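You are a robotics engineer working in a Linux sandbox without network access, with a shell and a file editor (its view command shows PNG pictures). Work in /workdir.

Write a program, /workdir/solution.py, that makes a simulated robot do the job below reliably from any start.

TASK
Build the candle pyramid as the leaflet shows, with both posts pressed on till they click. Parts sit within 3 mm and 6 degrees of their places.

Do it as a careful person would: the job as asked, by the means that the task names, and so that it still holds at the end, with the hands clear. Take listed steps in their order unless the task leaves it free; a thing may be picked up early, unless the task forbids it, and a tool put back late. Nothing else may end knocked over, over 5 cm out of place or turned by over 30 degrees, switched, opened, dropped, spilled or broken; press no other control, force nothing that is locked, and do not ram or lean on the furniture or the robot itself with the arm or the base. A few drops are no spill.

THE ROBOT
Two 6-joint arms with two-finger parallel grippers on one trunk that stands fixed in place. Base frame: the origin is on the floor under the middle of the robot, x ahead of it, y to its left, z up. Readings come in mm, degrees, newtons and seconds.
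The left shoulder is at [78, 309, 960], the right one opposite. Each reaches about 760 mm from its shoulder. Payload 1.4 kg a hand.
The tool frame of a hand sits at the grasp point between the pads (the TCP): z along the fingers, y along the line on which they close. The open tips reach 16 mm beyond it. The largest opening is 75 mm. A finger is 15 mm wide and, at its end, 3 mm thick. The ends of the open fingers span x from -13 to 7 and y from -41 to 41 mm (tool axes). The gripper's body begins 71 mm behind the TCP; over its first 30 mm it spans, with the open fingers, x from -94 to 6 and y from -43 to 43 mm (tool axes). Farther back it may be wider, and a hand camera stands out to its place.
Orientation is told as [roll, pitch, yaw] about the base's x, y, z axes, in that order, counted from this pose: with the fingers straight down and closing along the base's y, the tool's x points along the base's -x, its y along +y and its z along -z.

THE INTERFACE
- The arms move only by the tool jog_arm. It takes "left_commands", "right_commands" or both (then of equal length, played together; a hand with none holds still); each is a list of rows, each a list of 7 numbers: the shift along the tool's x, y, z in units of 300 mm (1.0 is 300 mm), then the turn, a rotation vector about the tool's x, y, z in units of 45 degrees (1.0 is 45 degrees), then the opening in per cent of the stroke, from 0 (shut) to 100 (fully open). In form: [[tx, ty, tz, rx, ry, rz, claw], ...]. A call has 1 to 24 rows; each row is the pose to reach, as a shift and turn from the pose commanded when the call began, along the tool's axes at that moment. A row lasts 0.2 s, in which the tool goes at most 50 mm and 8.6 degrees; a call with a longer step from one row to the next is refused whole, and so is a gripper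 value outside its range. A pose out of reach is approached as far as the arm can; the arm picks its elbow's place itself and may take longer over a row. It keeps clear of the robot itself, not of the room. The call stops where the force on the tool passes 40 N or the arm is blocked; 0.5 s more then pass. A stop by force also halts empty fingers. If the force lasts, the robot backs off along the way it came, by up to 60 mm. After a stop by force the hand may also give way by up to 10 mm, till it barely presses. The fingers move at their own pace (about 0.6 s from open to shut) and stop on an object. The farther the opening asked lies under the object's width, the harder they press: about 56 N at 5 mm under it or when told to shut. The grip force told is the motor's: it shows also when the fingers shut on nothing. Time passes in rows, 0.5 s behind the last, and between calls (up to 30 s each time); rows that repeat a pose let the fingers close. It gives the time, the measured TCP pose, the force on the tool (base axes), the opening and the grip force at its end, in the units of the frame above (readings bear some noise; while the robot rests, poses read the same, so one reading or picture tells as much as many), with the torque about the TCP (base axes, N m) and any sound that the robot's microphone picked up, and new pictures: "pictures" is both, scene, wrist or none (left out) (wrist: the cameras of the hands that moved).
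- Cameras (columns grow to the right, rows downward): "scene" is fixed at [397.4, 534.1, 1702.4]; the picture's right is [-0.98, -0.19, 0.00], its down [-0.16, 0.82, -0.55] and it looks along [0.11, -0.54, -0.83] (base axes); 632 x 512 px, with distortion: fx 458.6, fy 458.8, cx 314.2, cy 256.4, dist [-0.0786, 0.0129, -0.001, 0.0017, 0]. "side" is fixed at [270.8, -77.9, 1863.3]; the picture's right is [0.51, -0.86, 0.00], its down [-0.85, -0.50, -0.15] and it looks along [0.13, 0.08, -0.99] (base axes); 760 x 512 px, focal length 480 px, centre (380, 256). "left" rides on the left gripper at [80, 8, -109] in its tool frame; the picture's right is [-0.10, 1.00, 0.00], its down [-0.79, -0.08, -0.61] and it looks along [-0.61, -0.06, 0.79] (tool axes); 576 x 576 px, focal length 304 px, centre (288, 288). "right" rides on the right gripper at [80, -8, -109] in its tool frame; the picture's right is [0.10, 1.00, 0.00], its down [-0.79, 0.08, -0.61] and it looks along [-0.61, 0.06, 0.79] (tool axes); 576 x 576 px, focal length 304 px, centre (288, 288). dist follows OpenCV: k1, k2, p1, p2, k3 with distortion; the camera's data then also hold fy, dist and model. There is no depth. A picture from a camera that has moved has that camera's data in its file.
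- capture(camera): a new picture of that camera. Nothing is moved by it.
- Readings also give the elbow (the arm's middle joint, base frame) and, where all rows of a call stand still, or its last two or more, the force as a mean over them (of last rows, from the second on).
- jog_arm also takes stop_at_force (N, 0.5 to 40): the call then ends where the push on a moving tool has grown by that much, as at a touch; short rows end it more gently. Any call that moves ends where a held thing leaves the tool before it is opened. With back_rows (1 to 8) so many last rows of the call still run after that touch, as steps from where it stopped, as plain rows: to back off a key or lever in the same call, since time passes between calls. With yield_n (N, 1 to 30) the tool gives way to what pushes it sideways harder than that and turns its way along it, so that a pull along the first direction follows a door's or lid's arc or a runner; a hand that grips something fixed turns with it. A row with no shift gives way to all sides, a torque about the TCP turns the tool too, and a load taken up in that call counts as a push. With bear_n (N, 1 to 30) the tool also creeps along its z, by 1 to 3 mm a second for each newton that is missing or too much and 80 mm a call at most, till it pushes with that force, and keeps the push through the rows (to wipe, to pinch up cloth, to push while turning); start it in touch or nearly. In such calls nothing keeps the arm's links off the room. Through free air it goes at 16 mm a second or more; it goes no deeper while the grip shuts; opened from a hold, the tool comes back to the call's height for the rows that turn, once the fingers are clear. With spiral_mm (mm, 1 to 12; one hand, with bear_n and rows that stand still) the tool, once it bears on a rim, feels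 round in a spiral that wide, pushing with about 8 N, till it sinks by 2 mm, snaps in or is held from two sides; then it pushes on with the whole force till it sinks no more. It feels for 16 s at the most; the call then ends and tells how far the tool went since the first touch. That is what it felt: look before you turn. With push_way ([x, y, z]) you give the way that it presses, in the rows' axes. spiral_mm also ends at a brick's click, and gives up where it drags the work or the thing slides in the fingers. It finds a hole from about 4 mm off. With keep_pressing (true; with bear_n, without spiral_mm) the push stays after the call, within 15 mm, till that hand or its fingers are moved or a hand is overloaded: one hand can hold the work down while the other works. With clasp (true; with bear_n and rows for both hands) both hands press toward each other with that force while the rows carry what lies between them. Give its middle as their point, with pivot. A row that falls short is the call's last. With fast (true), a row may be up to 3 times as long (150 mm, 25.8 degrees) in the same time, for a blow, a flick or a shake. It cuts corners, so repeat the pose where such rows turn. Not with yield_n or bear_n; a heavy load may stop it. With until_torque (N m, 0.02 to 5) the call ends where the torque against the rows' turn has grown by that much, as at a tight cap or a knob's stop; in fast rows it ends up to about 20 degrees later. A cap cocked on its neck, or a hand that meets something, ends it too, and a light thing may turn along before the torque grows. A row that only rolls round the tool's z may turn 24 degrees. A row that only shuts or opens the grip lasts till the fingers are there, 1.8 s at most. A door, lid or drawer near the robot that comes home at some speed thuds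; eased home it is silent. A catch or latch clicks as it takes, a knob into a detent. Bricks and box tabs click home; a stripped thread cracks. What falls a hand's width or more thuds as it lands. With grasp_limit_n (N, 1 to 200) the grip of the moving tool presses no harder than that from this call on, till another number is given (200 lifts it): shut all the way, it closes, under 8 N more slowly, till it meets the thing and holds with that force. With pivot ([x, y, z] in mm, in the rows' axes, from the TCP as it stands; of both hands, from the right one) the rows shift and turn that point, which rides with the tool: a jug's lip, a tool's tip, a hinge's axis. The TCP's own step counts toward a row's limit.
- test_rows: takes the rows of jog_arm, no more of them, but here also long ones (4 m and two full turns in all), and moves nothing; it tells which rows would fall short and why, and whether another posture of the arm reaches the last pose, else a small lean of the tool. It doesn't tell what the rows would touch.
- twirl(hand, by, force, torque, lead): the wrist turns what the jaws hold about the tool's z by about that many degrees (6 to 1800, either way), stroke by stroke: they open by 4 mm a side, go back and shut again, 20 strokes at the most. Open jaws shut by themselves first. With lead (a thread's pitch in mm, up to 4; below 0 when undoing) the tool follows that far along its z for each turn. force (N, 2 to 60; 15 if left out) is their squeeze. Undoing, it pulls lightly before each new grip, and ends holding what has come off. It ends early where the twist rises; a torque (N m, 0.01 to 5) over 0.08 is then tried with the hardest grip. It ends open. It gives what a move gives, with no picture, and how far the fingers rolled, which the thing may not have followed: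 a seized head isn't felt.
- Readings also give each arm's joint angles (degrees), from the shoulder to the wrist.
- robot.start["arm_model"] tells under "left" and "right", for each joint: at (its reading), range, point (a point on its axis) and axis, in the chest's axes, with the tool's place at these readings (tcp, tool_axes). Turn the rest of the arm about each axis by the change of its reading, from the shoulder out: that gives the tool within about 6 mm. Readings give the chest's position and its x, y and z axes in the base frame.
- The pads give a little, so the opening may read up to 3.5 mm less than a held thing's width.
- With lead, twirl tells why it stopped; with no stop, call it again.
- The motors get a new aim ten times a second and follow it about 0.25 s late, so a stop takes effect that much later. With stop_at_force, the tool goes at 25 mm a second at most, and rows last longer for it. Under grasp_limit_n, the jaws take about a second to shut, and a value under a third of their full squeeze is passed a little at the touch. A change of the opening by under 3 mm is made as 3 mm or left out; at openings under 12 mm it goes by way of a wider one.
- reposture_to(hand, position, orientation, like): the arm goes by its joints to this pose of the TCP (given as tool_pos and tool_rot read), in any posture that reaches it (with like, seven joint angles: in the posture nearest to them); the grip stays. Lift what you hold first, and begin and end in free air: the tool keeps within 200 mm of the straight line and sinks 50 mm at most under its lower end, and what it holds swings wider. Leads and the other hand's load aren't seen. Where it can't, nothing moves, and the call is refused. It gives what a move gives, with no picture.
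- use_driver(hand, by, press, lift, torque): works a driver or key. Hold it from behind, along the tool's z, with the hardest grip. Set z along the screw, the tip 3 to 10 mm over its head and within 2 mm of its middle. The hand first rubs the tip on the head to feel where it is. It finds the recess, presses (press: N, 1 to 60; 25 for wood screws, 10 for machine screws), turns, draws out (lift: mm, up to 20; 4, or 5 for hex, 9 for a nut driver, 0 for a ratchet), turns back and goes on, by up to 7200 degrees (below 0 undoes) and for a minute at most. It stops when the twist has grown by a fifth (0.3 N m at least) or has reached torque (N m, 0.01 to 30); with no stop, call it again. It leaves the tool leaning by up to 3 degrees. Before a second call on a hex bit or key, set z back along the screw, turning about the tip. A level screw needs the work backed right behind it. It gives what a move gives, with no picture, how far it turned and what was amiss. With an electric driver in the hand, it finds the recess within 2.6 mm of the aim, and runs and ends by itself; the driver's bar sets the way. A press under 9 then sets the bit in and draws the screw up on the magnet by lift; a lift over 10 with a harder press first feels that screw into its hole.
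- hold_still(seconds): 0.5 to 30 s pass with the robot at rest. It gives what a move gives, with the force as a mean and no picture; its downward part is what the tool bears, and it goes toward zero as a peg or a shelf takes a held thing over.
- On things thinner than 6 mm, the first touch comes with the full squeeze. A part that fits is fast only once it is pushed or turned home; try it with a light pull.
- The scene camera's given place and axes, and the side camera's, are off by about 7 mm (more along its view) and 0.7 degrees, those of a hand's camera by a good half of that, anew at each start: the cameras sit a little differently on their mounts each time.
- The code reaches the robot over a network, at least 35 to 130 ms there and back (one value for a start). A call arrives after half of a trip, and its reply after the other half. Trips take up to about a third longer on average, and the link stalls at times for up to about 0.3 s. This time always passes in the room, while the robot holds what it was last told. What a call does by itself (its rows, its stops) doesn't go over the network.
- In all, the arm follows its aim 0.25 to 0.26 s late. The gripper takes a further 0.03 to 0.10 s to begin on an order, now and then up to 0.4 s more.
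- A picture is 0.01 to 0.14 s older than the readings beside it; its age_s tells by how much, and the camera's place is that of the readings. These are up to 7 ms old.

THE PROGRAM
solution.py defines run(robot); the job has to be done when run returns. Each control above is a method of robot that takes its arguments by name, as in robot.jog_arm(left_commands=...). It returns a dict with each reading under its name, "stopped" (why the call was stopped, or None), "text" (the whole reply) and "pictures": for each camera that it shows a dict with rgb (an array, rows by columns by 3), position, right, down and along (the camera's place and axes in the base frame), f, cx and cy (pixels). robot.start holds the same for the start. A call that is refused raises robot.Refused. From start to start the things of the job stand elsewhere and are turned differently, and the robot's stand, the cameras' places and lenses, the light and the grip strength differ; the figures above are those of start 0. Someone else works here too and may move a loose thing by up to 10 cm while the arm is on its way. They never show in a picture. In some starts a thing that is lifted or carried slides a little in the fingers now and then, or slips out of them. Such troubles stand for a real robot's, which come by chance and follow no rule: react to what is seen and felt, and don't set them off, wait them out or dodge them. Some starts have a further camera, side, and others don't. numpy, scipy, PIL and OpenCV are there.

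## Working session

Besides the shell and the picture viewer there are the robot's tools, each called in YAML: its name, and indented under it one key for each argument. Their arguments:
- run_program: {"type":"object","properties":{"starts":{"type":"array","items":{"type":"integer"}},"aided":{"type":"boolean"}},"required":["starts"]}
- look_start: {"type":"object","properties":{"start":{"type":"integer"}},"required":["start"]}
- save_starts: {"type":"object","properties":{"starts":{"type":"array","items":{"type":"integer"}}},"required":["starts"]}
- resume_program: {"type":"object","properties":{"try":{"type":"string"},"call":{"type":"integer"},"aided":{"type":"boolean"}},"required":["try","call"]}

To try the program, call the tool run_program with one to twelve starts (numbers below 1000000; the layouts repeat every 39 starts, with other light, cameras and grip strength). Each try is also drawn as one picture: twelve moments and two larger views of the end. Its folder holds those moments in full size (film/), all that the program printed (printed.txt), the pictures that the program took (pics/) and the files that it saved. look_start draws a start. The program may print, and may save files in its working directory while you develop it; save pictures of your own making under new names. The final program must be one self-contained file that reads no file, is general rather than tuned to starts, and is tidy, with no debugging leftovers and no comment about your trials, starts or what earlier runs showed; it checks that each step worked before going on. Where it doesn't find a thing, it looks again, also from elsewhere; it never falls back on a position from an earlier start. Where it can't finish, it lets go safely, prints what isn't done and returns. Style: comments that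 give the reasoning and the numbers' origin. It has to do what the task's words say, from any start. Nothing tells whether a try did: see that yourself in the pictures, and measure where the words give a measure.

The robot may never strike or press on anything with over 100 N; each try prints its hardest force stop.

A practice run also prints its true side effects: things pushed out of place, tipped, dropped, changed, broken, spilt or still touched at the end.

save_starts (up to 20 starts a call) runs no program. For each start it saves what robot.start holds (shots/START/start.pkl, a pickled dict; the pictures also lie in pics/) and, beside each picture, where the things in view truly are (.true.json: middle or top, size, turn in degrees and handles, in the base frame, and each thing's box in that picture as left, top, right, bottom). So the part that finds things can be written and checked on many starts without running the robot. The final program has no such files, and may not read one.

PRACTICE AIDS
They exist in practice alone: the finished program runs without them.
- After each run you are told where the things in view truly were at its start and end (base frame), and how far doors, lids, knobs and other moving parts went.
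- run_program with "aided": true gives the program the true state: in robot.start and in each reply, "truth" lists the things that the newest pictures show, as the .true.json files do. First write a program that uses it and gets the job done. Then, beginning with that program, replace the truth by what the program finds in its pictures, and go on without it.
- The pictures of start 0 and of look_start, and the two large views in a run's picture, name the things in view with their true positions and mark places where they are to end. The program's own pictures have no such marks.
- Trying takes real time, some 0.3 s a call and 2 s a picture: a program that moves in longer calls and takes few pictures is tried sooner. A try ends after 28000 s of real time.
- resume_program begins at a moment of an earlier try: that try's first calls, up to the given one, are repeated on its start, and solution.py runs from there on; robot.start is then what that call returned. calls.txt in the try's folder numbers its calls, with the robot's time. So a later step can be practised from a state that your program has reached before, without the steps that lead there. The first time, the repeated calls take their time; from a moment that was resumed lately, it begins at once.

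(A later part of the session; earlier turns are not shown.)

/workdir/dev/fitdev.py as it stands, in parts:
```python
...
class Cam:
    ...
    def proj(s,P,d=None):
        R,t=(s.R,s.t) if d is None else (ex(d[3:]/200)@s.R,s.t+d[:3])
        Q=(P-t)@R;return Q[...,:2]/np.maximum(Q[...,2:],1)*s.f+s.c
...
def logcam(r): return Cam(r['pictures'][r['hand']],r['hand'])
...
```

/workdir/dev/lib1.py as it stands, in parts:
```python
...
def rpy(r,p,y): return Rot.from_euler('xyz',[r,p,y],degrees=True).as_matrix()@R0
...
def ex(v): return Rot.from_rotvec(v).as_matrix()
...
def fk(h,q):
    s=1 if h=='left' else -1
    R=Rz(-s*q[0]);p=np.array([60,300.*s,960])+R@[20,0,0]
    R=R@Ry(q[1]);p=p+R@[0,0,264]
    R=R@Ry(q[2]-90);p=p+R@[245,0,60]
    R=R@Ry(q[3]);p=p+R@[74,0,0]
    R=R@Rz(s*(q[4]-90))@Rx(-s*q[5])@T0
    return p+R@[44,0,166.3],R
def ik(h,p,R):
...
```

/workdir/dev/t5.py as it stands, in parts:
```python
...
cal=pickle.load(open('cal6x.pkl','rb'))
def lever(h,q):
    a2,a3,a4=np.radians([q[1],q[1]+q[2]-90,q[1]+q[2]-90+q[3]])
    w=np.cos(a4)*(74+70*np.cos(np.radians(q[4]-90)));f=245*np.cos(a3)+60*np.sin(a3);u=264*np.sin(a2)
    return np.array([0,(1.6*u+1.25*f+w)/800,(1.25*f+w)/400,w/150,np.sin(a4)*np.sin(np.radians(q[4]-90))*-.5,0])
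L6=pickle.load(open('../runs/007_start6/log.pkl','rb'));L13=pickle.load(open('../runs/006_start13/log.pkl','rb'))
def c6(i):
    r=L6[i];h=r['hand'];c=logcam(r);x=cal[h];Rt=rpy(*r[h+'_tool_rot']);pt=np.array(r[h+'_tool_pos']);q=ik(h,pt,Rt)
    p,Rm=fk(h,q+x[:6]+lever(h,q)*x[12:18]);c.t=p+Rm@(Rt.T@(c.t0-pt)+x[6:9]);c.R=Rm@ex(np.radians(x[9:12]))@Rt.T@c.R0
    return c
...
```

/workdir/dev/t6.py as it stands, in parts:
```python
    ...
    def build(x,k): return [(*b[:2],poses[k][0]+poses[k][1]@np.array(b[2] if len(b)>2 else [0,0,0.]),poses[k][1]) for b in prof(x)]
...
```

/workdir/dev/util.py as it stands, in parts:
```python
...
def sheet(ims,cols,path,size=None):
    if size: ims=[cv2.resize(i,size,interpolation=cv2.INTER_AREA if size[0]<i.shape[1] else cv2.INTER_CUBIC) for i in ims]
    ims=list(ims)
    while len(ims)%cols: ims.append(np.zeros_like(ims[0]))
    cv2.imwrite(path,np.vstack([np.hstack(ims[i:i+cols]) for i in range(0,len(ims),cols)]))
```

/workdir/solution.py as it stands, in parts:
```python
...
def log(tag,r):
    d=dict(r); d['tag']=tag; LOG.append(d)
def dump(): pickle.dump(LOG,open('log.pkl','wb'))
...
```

View /workdir/v/a.png

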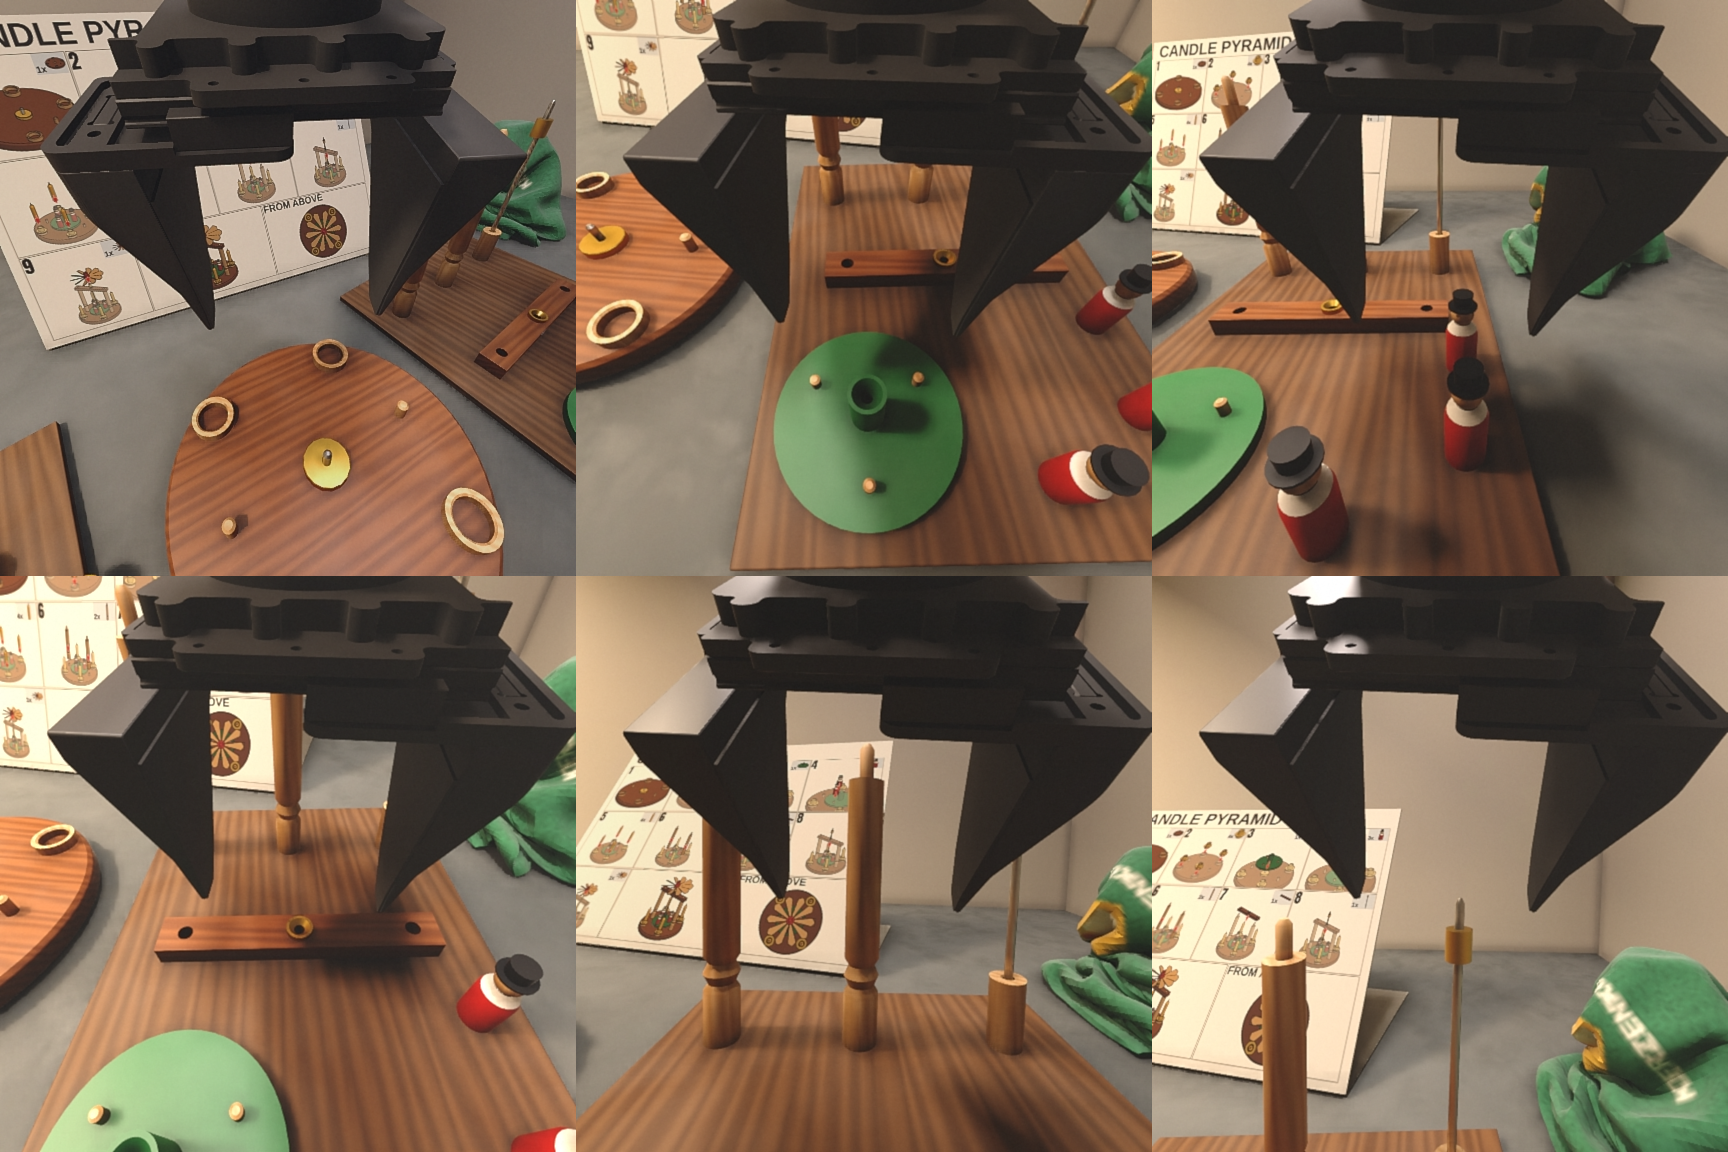

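View /workdir/v/b.png

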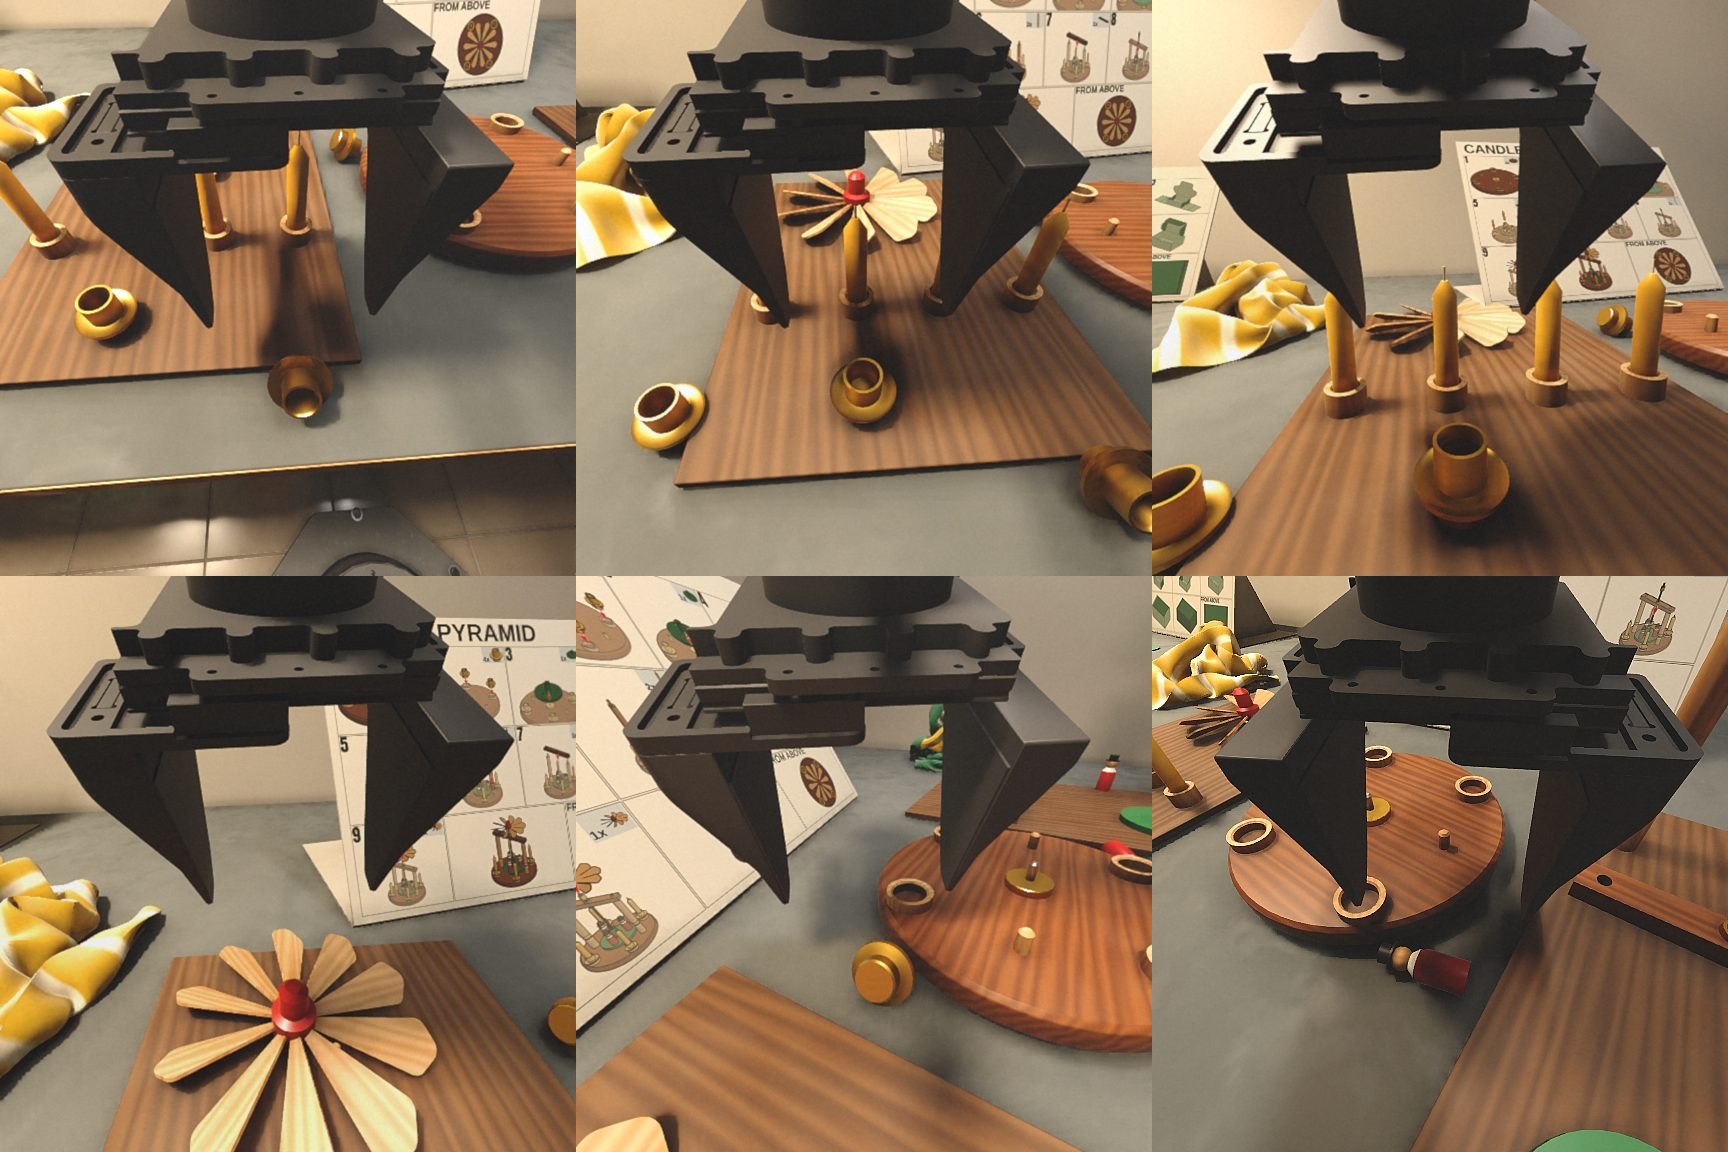

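```bash
cd /workdir/dev; python - <<'E'
from t5 import *
f=lambda r:np.ascontiguousarray(r['pictures'][r['hand']]['rgb'][::-1,::-1,::-1])
g=lambda im:(255*(im/255.)**.55).astype(np.uint8)
for i in range(3,11): print(i,L6[i]['tag'],L6[i]['hand'],L6[i]['right_width'],L6[i]['left_width'],list(L6[i]['pictures']))
sheet([g(f(L6[i])) for i in (3,5,7,8,9,10)],3,'../v/a.png')
E
```

```text
3 open0 right 0.0 75.0 ['right']
4 open20 right 15.0 75.0 ['right']
5 open40 right 30.0 75.0 ['right']
6 open70 right 52.1 75.0 ['right']
7 open100 right 75.0 75.0 ['right']
8 see left right 75.0 75.0 ['right']
9 see left right 75.0 75.0 ['right']
10 see left right 75.0 75.0 ['right']
```

View /workdir/v/a.png

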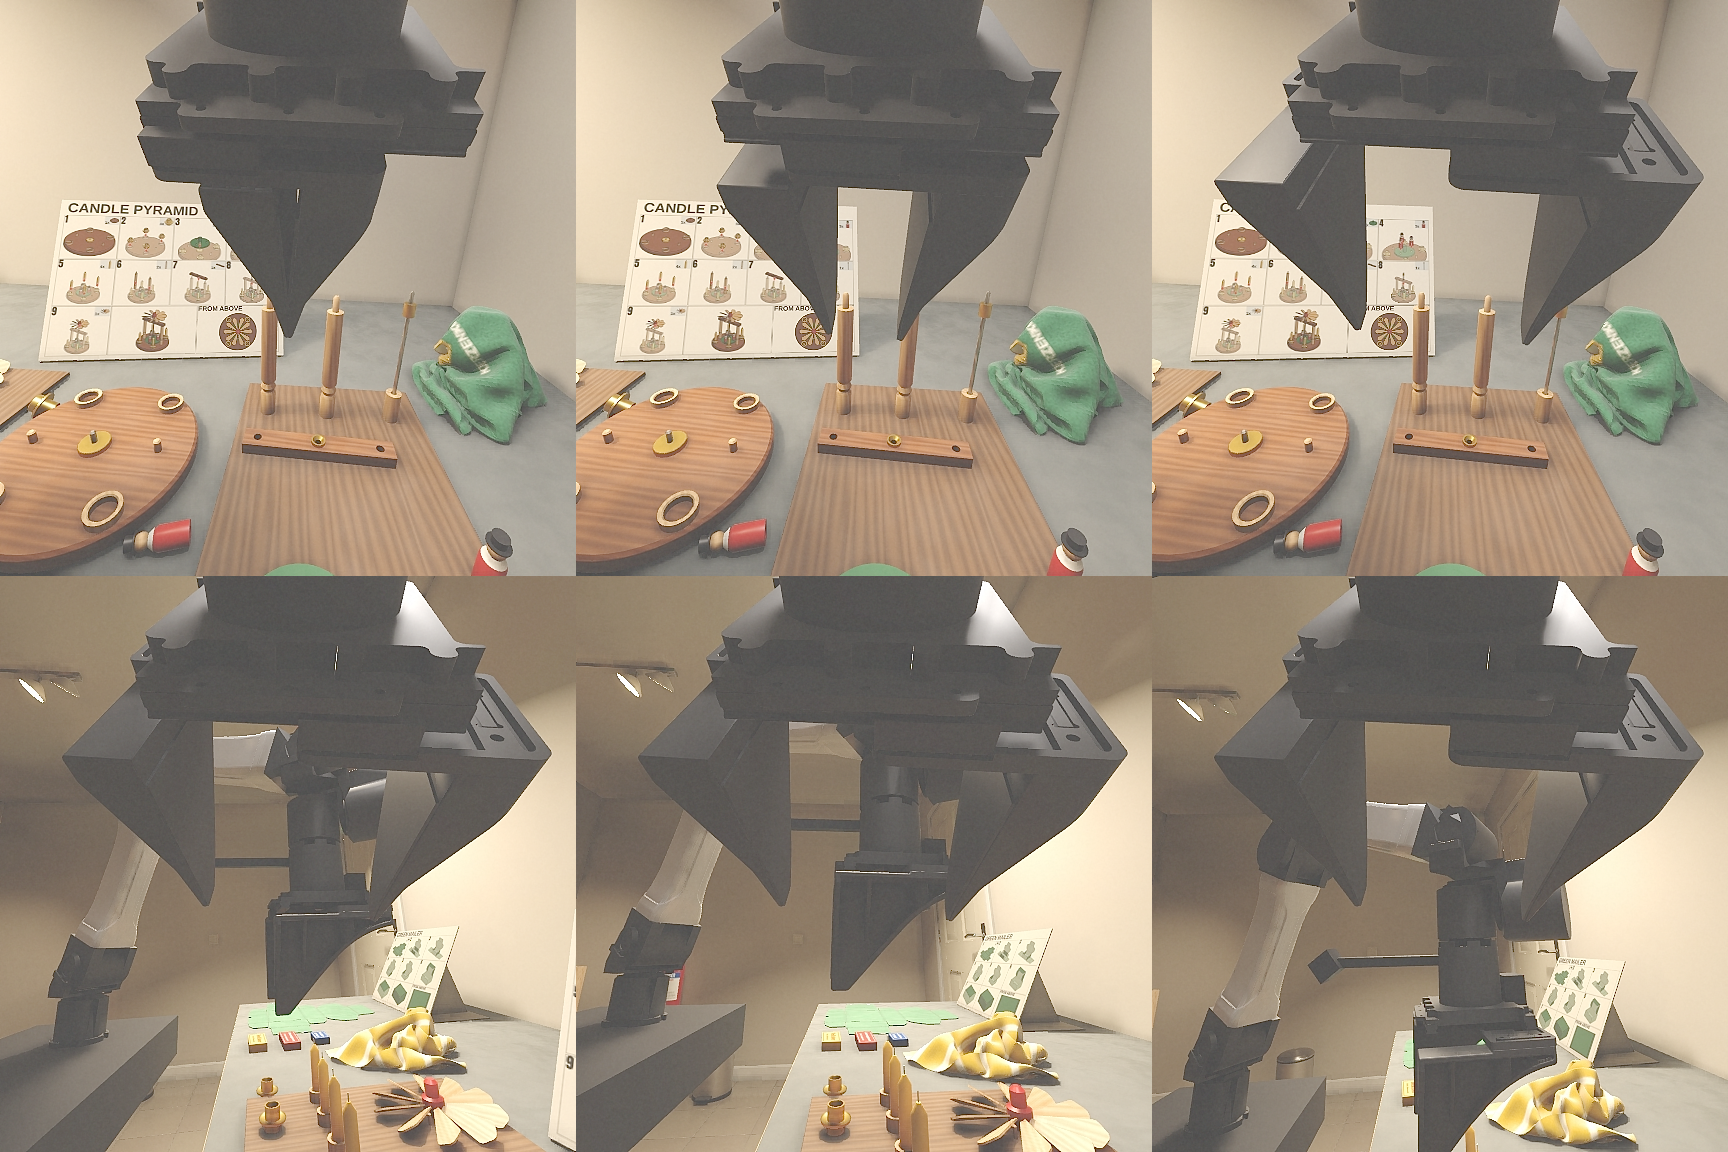

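```bash
cd /workdir/dev; python - <<'E'
from t5 import *
g=lambda im:(255*(im/255.)**.55).astype(np.uint8)
# rectify the side views on the left tool's x-z plane (y = plane nearest the camera)
out=[]
for i in (9,10):
    r=L6[i];c=c6(i)
    h='left';x=cal[h];Rt=rpy(*r[h+'_tool_rot']);pt=np.array(r[h+'_tool_pos']);q=ik(h,pt,Rt)
    p,R=fk(h,q+x[:6]+lever(h,q)*x[12:18])
    print(i,'cam in left tool',(c.t-p)@R)
    for y0 in (-40,0):
        X,Z=np.meshgrid(np.arange(120,-120,-.5),np.arange(-240,40,.5))
        P=np.dstack([X,X*0+y0,Z])@R.T+p
        uv=c.proj(P).astype(np.float32)
        im=g(cv2.remap(c.rgb,uv[...,0],uv[...,1],cv2.INTER_CUBIC))[...,::-1].copy()
        for a in range(-120,121,20): cv2.line(im,((120-a)*2,0),((120-a)*2,560),(0,255,255) if a==0 else (0,140,0),1);cv2.putText(im,str(a),((120-a)*2,10),0,.35,(0,255,255))
        for a in range(-240,41,20): cv2.line(im,(0,(a+240)*2),(480,(a+240)*2),(0,255,255) if a==0 else (0,140,0),1);cv2.putText(im,str(a),(0,(a+240)*2),0,.35,(0,255,255))
        out.append(im)
sheet(out,4,'../v/a.png')
f=lambda r:np.ascontiguousarray(r['pictures'][r['hand']]['rgb'][::-1,::-1,::-1])
out=[]
for i in (4,7):
    im=cv2.resize(g(f(L6[i]))[60:360,40:570],None,fx=3,fy=3,interpolation=cv2.INTER_CUBIC);out.append(im)
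sheet(out,1,'../v/b.png')
E
```

```text
9 cam in left tool [   3.59 -257.39  -19.47]
10 cam in left tool [  13.88 -296.26 -148.04]
```

View /workdir/v/a.png

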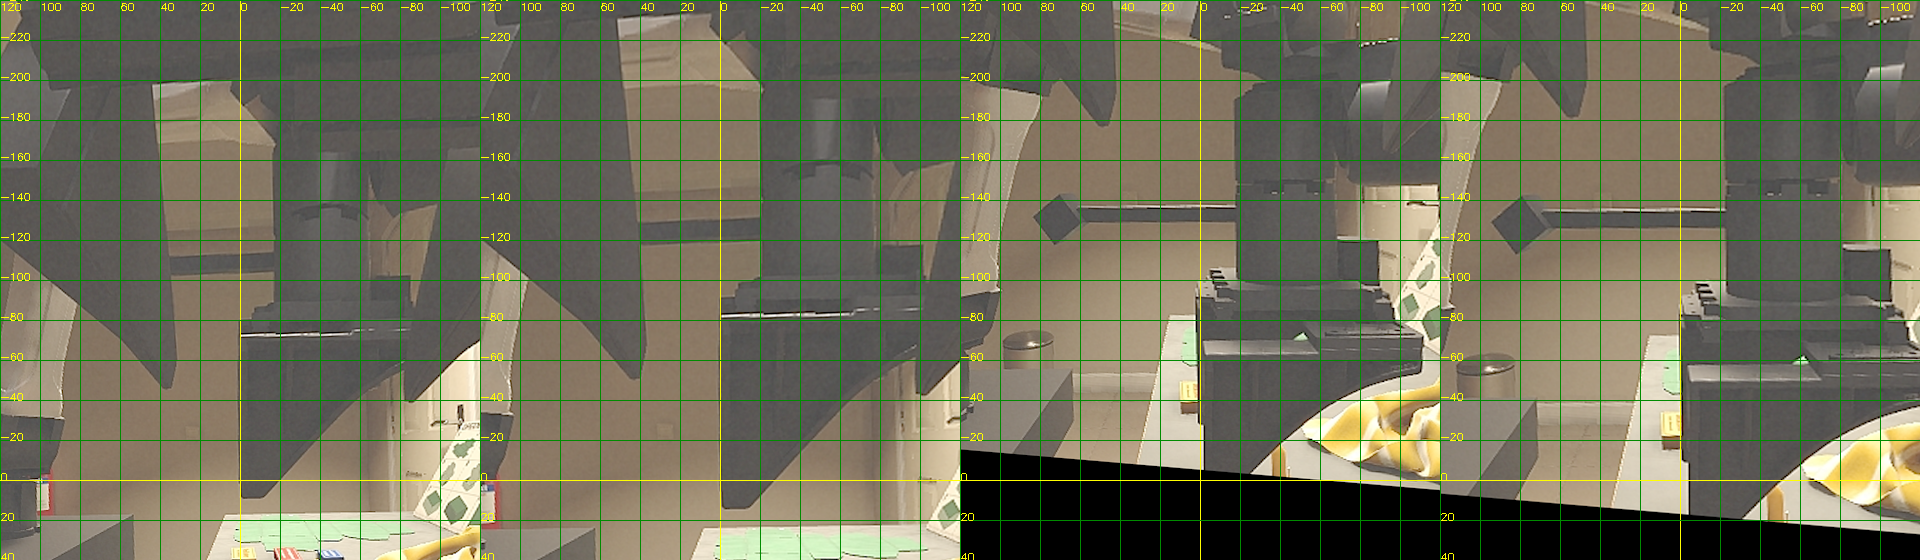

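View /workdir/v/b.png

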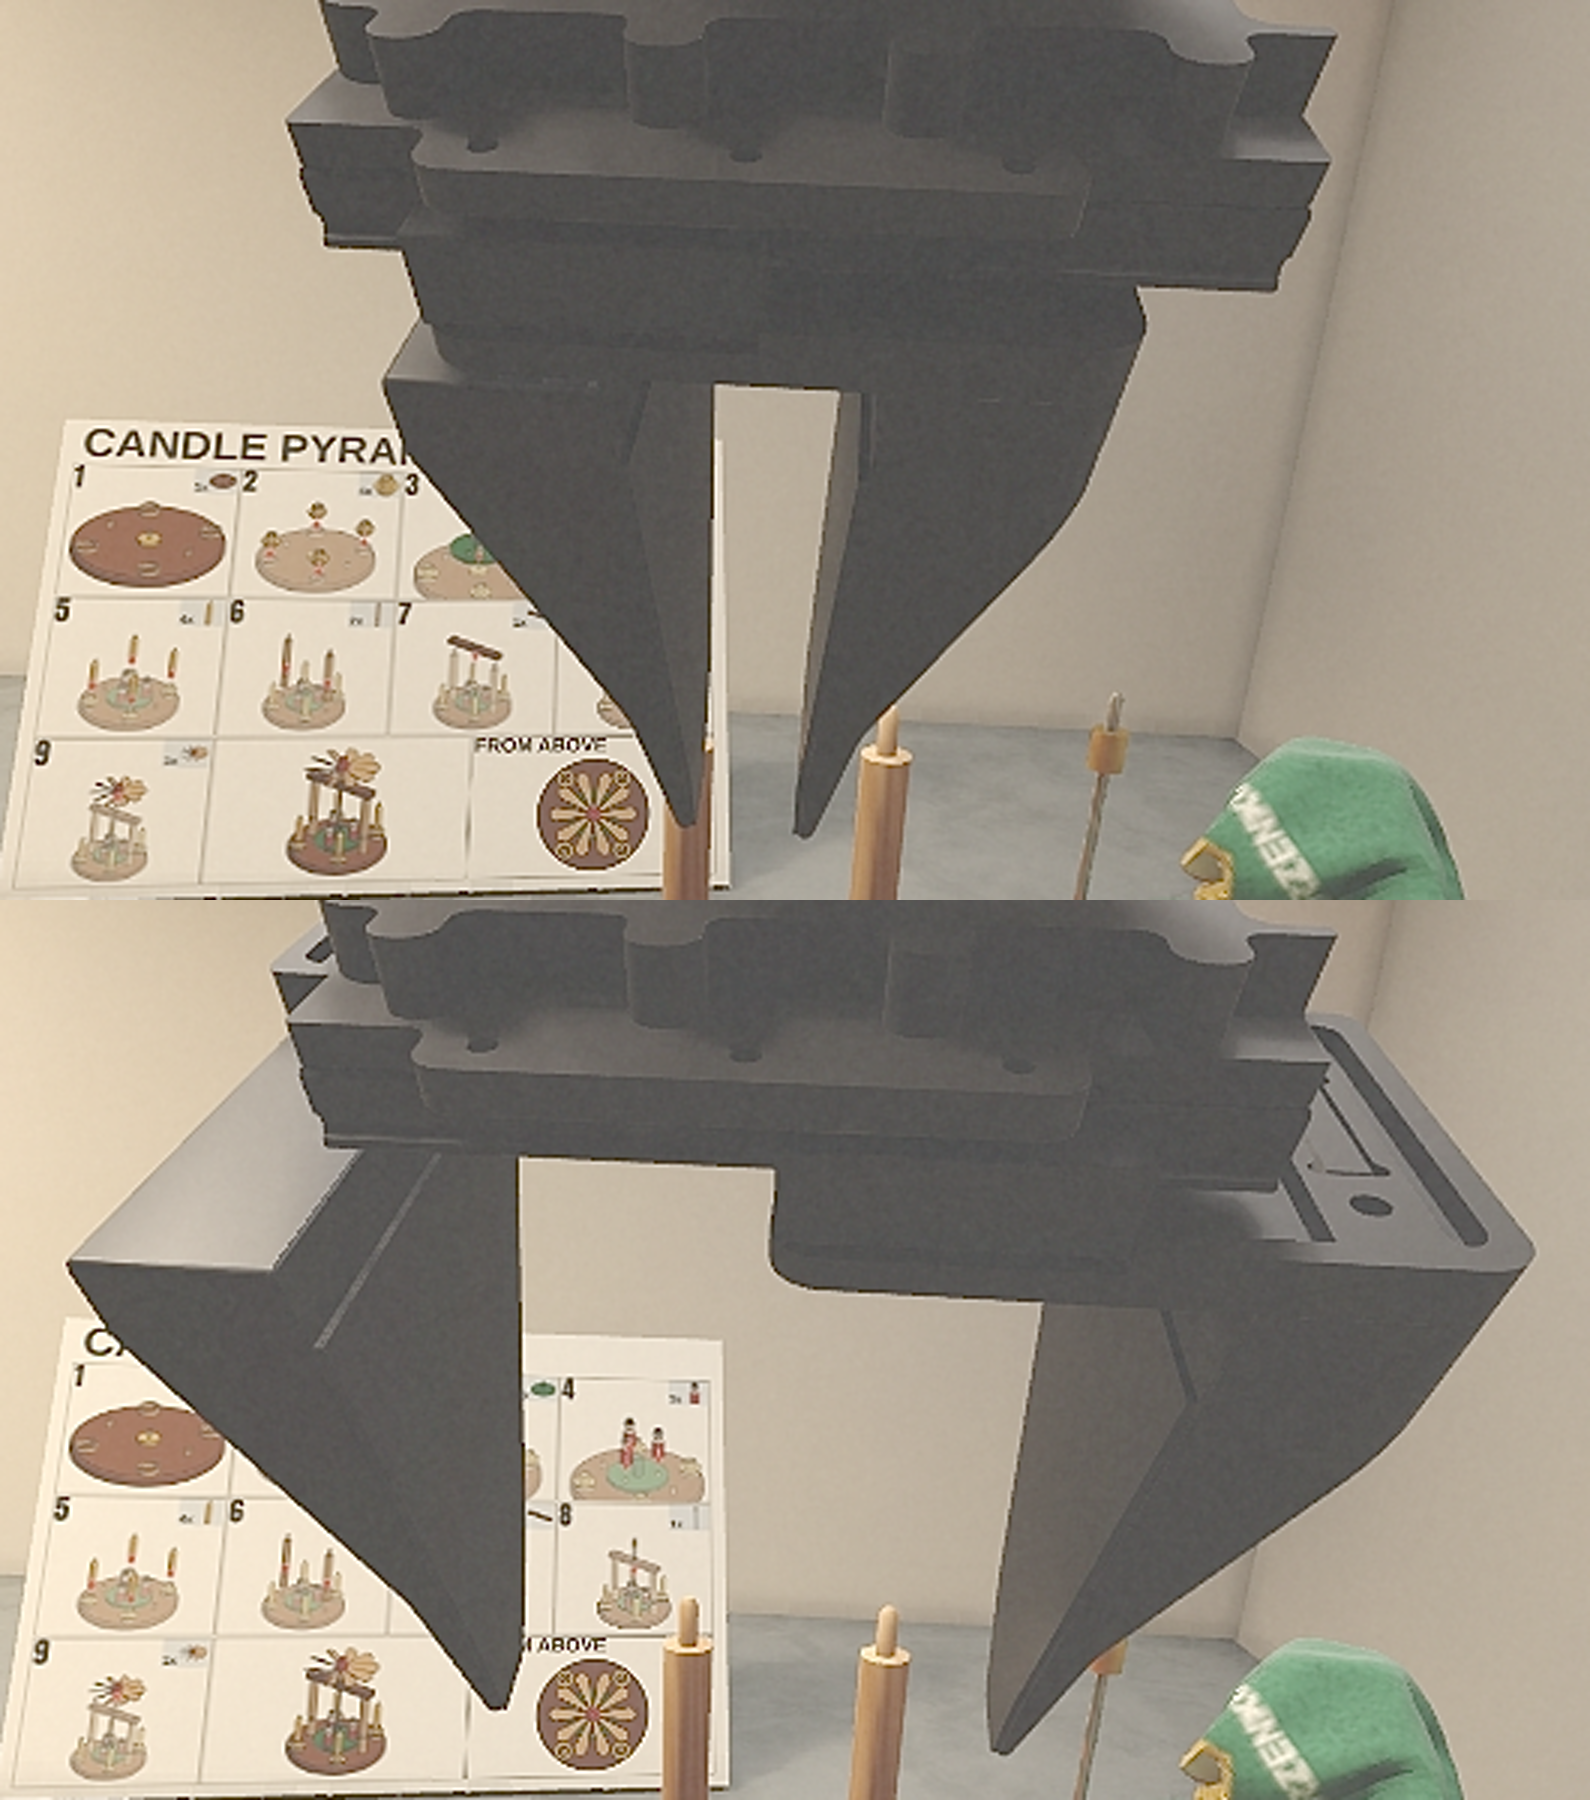

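```bash
cd /workdir/dev; python - <<'E'
from t5 import *
r=L6[7];c=logcam(r);Rt=rpy(*r['right_tool_rot']);pt=np.array(r['right_tool_pos']);x=cal['right']
print('mount',x[6:12])
for useCal in (0,1):
  ct=Rt.T@(c.t0-pt)+x[6:9]*useCal;cR=ex(np.radians(x[9:12]*useCal))@Rt.T@c.R0
  def ry(X,Y,sh):
    u=575-((X+.5)/3-.5+40);v=575-((Y+.5)/3-.5+60)
    d=cR@np.r_[(np.array([u,v])-c.c)/c.f,1];return ct-[0,sh,0],d/np.linalg.norm(d)
  for n,a,b,s in (('Ltip',(686,828),(497,809),1),('Lkink',(635,730),(415,703),1),('Ltop',(385,380),(68,364),1),('Lin',(628,463),(317,447),1),('Rtip',(802,838),(998,855),-1),('Rkink',(858,745),(1085,770),-1),('Rmid',(1070,520),(1390,552),-1),('Rin',(872,478),(1194,500),-1)):
    print(n,tri([ry(*a,s*7.5),ry(*b,s*37.5)]))
E
```

```text
mount [-5.25 -1.32 -1.97 -0.57  0.03  0.04]
Ltip [12.13  0.59 17.  ]
Lkink [12.33  5.95 -9.87]
Ltop [ 11.59  24.14 -60.18]
Lin [ 13.05   2.41 -53.63]
Rtip [12.01 -2.44 17.79]
Rkink [10.96 -8.61 -6.51]
Rmid [ 11.43 -24.83 -48.22]
Rin [ 10.53  -5.49 -51.65]
Ltip [ 7.07  0.41 14.52]
Lkink [  7.29   5.47 -12.43]
Ltop [  6.56  23.08 -62.81]
Lin [  7.95   1.52 -56.  ]
Rtip [ 6.78 -2.56 16.15]
Rkink [ 5.7  -8.98 -8.09]
Rmid [  6.08 -25.68 -49.63]
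Rin [  5.24  -6.31 -53.32]
```

```bash
mkdir -p /workdir/src && cd /workdir
mkdir -p exp
cat > src/10_poses.py <<'E'
import cv2
import numpy as np
from scipy.optimize import least_squares
from scipy.spatial.transform import Rotation

# --------------------------------------------------------------------------------------------
# Poses are 4 x 4 matrices in mm; angles are in degrees. Most helpers also take stacks of them.
# --------------------------------------------------------------------------------------------

norm, inv = np.linalg.norm, np.linalg.inv


def shift(x=0.0, y=0.0, z=0.0):
    place = np.stack(np.broadcast_arrays(x, y, z), -1)
    pose = np.tile(np.eye(4), place.shape[:-1] + (1, 1))
    pose[..., :3, 3] = place
    return pose


def turn(axis, degrees):
    i, j = {"x": (1, 2), "y": (2, 0), "z": (0, 1)}[axis]
    angle = np.radians(degrees)
    pose = np.tile(np.eye(4), np.shape(angle) + (1, 1))
    pose[..., i, i] = pose[..., j, j] = np.cos(angle)
    pose[..., j, i], pose[..., i, j] = np.sin(angle), -np.sin(angle)
    return pose


def carry(pose, points):
    """Points given in the frame of a pose, in the frame that the pose is given in."""
    return np.asarray(points) @ np.swapaxes(pose[..., :3, :3], -1, -2) + (
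        pose[..., None, :3, 3] if pose.ndim > 2 else pose[:3, 3])


def nudged(pose, step, centre):
    """The pose after a shift (step[:3]) and a turn (rotation vector step[3:]) about a centre."""
    move = shift(*(centre + step[:3]))
    move[:3, :3] = Rotation.from_rotvec(step[3:], degrees=True).as_matrix()
    return move @ shift(*-centre) @ pose


def gap(start, end, centre):
    """The step that nudged() needs to get from one pose to another."""
    move = end @ inv(start)
    return np.r_[carry(move, centre) - centre,
                 Rotation.from_matrix(move[:3, :3]).as_rotvec(degrees=True)]


def bearing(vector):
    return np.degrees(np.arctan2(vector[..., 1], vector[..., 0]))


def lean(pose):
    """Angle between a pose's z axis and the vertical."""
    return np.degrees(np.arccos(np.clip(pose[..., 2, 2], -1, 1)))


FINGERS_DOWN = turn("y", 180)


def hand_pose(place, yaw, tilt):
    """A tool pose whose fingers close level and point ahead of straight down by tilt."""
    return shift(*place) @ turn("z", yaw) @ turn("y", -np.asarray(tilt)) @ FINGERS_DOWN


E
cat > dev/rec.py <<'E'


# ---- dev harness: record every call and reply ----
import pickle as _pickle, traceback as _tb, time as _time
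class _Rec:
    def __init__(s, robot):
        s._r = robot; s.start = robot.start; s.Refused = robot.Refused; s.log = [('start', {}, s._pack(robot.start))]
    def _pack(s, r):
        r = dict(r)
        if r.get('pictures'):
            r['pictures'] = {k: dict(v, rgb=cv2.imencode('.png', v['rgb'])[1]) for k, v in r['pictures'].items() if k in ('left', 'right')}
        return r
    def __getattr__(s, name):
        f = getattr(s._r, name)
        def call(**kw):
            try: r = f(**kw)
            except s.Refused as e:
                s.log.append((name, kw, dict(refused=str(e)))); raise
            s.log.append((name, kw, s._pack(r))); return r
        return call
_run = run
EXTRA = []
def run(robot):
    np.set_printoptions(precision=1, suppress=True, linewidth=200)
    r = _Rec(robot); t = _time.time(); c = _time.process_time()
    try: _run(r)
    except Exception: print(_tb.format_exc()[-1500:])
    finally:
        _pickle.dump(r.log, open('log.pkl', 'wb')); _pickle.dump(EXTRA, open('extra.pkl', 'wb'))
        print('calls', len(r.log), 'pics', sum(n == 'capture' for n, _, _ in r.log), 'real %.0f cpu %.0f' % (_time.time() - t, _time.process_time() - c))
E
cat > dev/build.py <<'E'
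"""build.py [exp/file.py | final]: concatenates src/*.py (+ experiment + recorder) into solution.py"""
import sys,glob,os
os.chdir('/workdir')
src=''.join(open(f).read() for f in sorted(glob.glob('src/*.py')))
open('dev/sol.py','w').write(src)
a=sys.argv[1:]
if a==['lib']: sys.exit()
if a!=['final']:
    src+=''.join('\n'+open(f).read() for f in a)+open('dev/rec.py').read()
else: src=src.rstrip()+'\n'
open('solution.py','w').write(src)
print(len(src.split('\n')),'lines')
E
cat > exp/e1.py <<'E'
# friction survey
T0=turn('y',90)
def chain(s,q):
    q=np.asarray(q,float)
    T=shift(60,300*s,960)@turn('z',-s*q[...,0])@shift(20)@turn('y',q[...,1])@shift(z=264)@turn('y',q[...,2]-90)@shift(245,0,60)@turn('y',q[...,3])@shift(74)@turn('z',s*(q[...,4]-90))@turn('x',-s*q[...,5])@T0@shift(44,0,166.3)
    return T
def ik(s,T):
    W=(T@shift(-44,0,-166.3))[...,:3,3]-[60,300*s,960];az=bearing(W);A=turn('z',-az)@T@T0.T;a=A[...,:3,0]
    q5=np.degrees(np.arcsin(a[...,1]));ph=np.arctan2(-a[...,2],a[...,0])
    B=np.swapaxes(turn('y',np.degrees(ph))@turn('z',q5),-1,-2)@A;q6=np.degrees(np.arctan2(B[...,2,1],B[...,1,1]))
    r=np.hypot(W[...,0],W[...,1])-20-74*np.cos(ph);z=W[...,2]+74*np.sin(ph);l2=np.hypot(245,60)
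    e=np.arccos(np.clip((r*r+z*z-264**2-l2**2)/(2*264*l2),-1,1))
    q2=np.degrees(np.arctan2(r,z)-np.arctan2(l2*np.sin(e),264+l2*np.cos(e)));q3=np.degrees(e+np.arctan2(60,245))
    return np.stack([-s*az,q2,q3,np.degrees(ph)-(q2+q3-90),90+s*q5,-s*q6],-1)
def read(r,h):
    a=r[h+'_tool_rot'];return shift(*r[h+'_tool_pos'])@turn('z',a[2])@turn('y',a[1])@turn('x',a[0])@FINGERS_DOWN
def run(robot):
    S={'left':1,'right':-1};aim={h:ik(S[h],read(robot.start,h)) for h in S}
    def go(tgt,tag,hold=0,n=1):
        while True:
            P={h:chain(S[h],np.linspace(aim[h],tgt[h],n+1)) for h in S}
            g=np.array([gap(a,b,a[:3,3]) for h in S for a,b in zip(P[h],P[h][1:])])
            if norm(g[:,:3],axis=1).max()<40 and norm(g[:,3:],axis=1).max()<7.5: break
            n+=1
        kw={}
        for h in S:
            rows=[[*map(float,d[:3]/300),*map(float,d[3:]/45),100.] for d in (gap(np.eye(4),inv(P[h][0])@b,np.zeros(3)) for b in P[h][1:])]
            kw[h+'_commands']=rows+rows[-1:]*hold
        r=robot.jog_arm(**kw);aim.update({h:np.array(tgt[h]) for h in S})
        if 'out of reach' in r['text'] or r['stopped']: print(tag,r['text'][-300:])
        EXTRA.append((tag,{h:(aim[h].copy(),ik(S[h],read(r,h)),np.r_[r[h+'_force'],r[h+'_ft_torque']]) for h in S},r['clock']))
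    for k,(x,y,z,yaw,tilt) in enumerate([(280,380,1010,0,0),(260,250,1030,-40,10),(400,300,1010,0,20),(440,180,1010,-20,35),(470,300,1020,30,50),(520,160,1060,-20,55)]):
        Q={h:ik(S[h],hand_pose((x,y*S[h],z),yaw*S[h],tilt)) for h in S}
        go(Q,('to',k),3)
        sg=np.array([1,1,-1,1,1,1.]) if k%2 else np.array([-1,1,-1,-1,1,-1.])
        for rep in range(2):
            for s in(1,-1): go({h:Q[h]+s*sg*2.8 for h in S},('edge',k),2*rep,3)
        if k in(0,3,5):
            for d in(.1,.1,.1,.1,.2,.2,.05,.05,.05,.05,.4): go({h:aim[h]-sg*d for h in S},('step',k))
            for d in [.3]*14: go({h:aim[h]+sg*d for h in S},('back',k))
E
python dev/build.py exp/e1.py
```

```text
137 lines
```

run_program:
  starts: [0,6,9]

```text
start 0: the program ran to its end; ended at 105 s after 105 calls; force stops 0; side effects: none; picture: runs/009_start0/film.png
truly, at the start (base frame, mm): pyramid base middle [576.0, -29.0, 761.0], turned -90.0 degrees; brass candle cup middle [415.0, 330.0, 762.0], turned 87.0 degrees; pyramid candle middle [495.0, 315.0, 786.0], turned -90.0 degrees; brass candle cup middle [425.0, 255.0, 762.0], turned -90.0 degrees; pyramid candle middle [495.0, 255.0, 786.0], turned -90.0 degrees; brass candle cup middle [411.0, 6.0, 753.0], turned 128.0 degrees; pyramid candle middle [495.0, 195.0, 786.0], turned -90.0 degrees; brass candle cup middle [433.0, 91.0, 756.0], turned 3.0 degrees; pyramid candle middle [495.0, 135.0, 786.0], turned -90.0 degrees; turntable middle [452.0, -247.0, 769.0], turned -90.0 degrees; carol singer middle [558.0, -393.0, 775.0], turned 170.0 degrees; carol singer middle [392.0, -391.0, 775.0], turned -7.0 degrees; carol singer middle [448.0, -474.0, 749.0], turned 0.0 degrees; cross bar middle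 [565.0, -249.0, 758.0], turned -98.0 degrees; spindle middle [650.0, -386.0, 839.0], turned -90.0 degrees; fan wheel middle [620.0, 225.0, 768.0], turned -90.0 degrees
truly, at the end (base frame, mm): pyramid base middle [576.0, -29.0, 761.0], turned -90.0 degrees; brass candle cup middle [415.0, 330.0, 762.0], turned 87.0 degrees; pyramid candle middle [495.0, 315.0, 786.0], turned -90.0 degrees; brass candle cup middle [425.0, 255.0, 762.0], turned -90.0 degrees; pyramid candle middle [495.0, 255.0, 786.0], turned -90.0 degrees; brass candle cup middle [411.0, 6.0, 753.0], turned 128.0 degrees; pyramid candle middle [495.0, 195.0, 786.0], turned -90.0 degrees; brass candle cup middle [433.0, 91.0, 756.0], turned 3.0 degrees; pyramid candle middle [495.0, 135.0, 786.0], turned -90.0 degrees; turntable middle [452.0, -247.0, 769.0], turned -90.0 degrees; carol singer middle [558.0, -393.0, 775.0], turned 170.0 degrees; carol singer middle [392.0, -391.0, 775.0], turned -7.0 degrees; carol singer middle [448.0, -474.0, 749.0], turned 0.0 degrees; cross bar middle [565.0, -249.0, 758.0], turned -98.0 degrees; spindle middle [650.0, -386.0, 839.0], turned -90.0 degrees; fan wheel middle [620.0, 225.0, 768.0], turned -90.0 degrees
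calls 106 pics 0 real 83 cpu 0

start 6: the program ran to its end; ended at 109 s after 105 calls; force stops 0; side effects: none; picture: runs/009_start6/film.png
truly, at the start (base frame, mm): pyramid base middle [460.0, -40.0, 761.0], turned -90.0 degrees; brass candle cup middle [322.0, 357.0, 753.0], turned -27.0 degrees; pyramid candle middle [395.0, 315.0, 786.0], turned -90.0 degrees; brass candle cup middle [325.0, 255.0, 762.0], turned -90.0 degrees; pyramid candle middle [395.0, 255.0, 786.0], turned -90.0 degrees; brass candle cup middle [523.0, 72.0, 755.0], turned 18.0 degrees; pyramid candle middle [395.0, 195.0, 786.0], turned -90.0 degrees; brass candle cup middle [275.0, 143.0, 756.0], turned 109.0 degrees; pyramid candle middle [395.0, 135.0, 786.0], turned -90.0 degrees; turntable middle [319.0, -269.0, 769.0], turned 14.0 degrees; carol singer middle [370.0, -411.0, 775.0], turned 154.0 degrees; carol singer middle [382.0, -145.0, 749.0], turned -165.0 degrees; carol singer middle [307.0, -360.0, 775.0], turned 36.0 degrees; cross bar middle [485.0, -285.0, 758.0], turned -92.0 degrees; spindle middle [550.0, -386.0, 839.0], turned -90.0 degrees; fan wheel middle [540.0, 248.0, 768.0], turned 180.0 degrees
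truly, at the end (base frame, mm): pyramid base middle [460.0, -40.0, 761.0], turned -90.0 degrees; brass candle cup middle [322.0, 357.0, 753.0], turned -27.0 degrees; pyramid candle middle [395.0, 315.0, 786.0], turned -90.0 degrees; brass candle cup middle [325.0, 255.0, 762.0], turned -90.0 degrees; pyramid candle middle [395.0, 255.0, 786.0], turned -90.0 degrees; brass candle cup middle [523.0, 72.0, 755.0], turned 18.0 degrees; pyramid candle middle [395.0, 195.0, 786.0], turned -90.0 degrees; brass candle cup middle [275.0, 143.0, 756.0], turned 109.0 degrees; pyramid candle middle [395.0, 135.0, 786.0], turned -90.0 degrees; turntable middle [319.0, -269.0, 769.0], turned 14.0 degrees; carol singer middle [370.0, -411.0, 775.0], turned 154.0 degrees; carol singer middle [382.0, -145.0, 749.0], turned -165.0 degrees; cross bar middle [485.0, -285.0, 758.0], turned -92.0 degrees; spindle middle [550.0, -386.0, 839.0], turned -90.0 degrees; fan wheel middle [540.0, 248.0, 768.0], turned 180.0 degrees; turned post middle [550.0, -220.0, 834.0], turned -90.0 degrees
calls 106 pics 0 real 85 cpu 0

start 9: the program ran to its end; ended at 111 s after 105 calls; force stops 0; side effects: none; picture: runs/009_start9/film.png
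truly, at the start (base frame, mm): pyramid base middle [407.0, -8.0, 761.0], turned -89.0 degrees; brass candle cup middle [377.0, 408.0, 753.0], turned -117.0 degrees; pyramid candle middle [295.0, 365.0, 786.0], turned -90.0 degrees; brass candle cup middle [243.0, 368.0, 762.0], turned 51.0 degrees; pyramid candle middle [295.0, 305.0, 786.0], turned -90.0 degrees; brass candle cup middle [225.0, 245.0, 762.0], turned -90.0 degrees; pyramid candle middle [295.0, 245.0, 786.0], turned -90.0 degrees; brass candle cup middle [225.0, 185.0, 762.0], turned -90.0 degrees; pyramid candle middle [295.0, 185.0, 786.0], turned -90.0 degrees; turntable middle [252.0, -197.0, 769.0], turned -90.0 degrees; carol singer middle [331.0, -410.0, 750.0], turned -3.0 degrees; carol singer middle [405.0, -329.0, 775.0], turned -150.0 degrees; carol singer middle [268.0, -388.0, 766.0], turned 8.0 degrees; cross bar middle [355.0, -255.0, 758.0], turned -90.0 degrees; spindle middle [450.0, -336.0, 839.0], turned -90.0 degrees; fan wheel middle [426.0, 249.0, 769.0], turned -16.0 degrees
truly, at the end (base frame, mm): pyramid base middle [407.0, -8.0, 761.0], turned -89.0 degrees; brass candle cup middle [377.0, 408.0, 753.0], turned -117.0 degrees; pyramid candle middle [295.0, 365.0, 786.0], turned -90.0 degrees; brass candle cup middle [243.0, 368.0, 762.0], turned 51.0 degrees; pyramid candle middle [295.0, 305.0, 786.0], turned -90.0 degrees; brass candle cup middle [225.0, 245.0, 762.0], turned -90.0 degrees; pyramid candle middle [295.0, 245.0, 786.0], turned -90.0 degrees; brass candle cup middle [225.0, 185.0, 762.0], turned -90.0 degrees; pyramid candle middle [295.0, 185.0, 786.0], turned -90.0 degrees; turntable middle [252.0, -197.0, 769.0], turned -90.0 degrees; carol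 singer middle [331.0, -410.0, 750.0], turned -3.0 degrees; carol singer middle [405.0, -329.0, 775.0], turned -150.0 degrees; carol singer middle [268.0, -388.0, 766.0], turned 8.0 degrees; cross bar middle [355.0, -255.0, 758.0], turned -90.0 degrees; spindle middle [450.0, -336.0, 839.0], turned -90.0 degrees; fan wheel middle [426.0, 249.0, 769.0], turned -16.0 degrees
calls 106 pics 0 real 88 cpu 0
```

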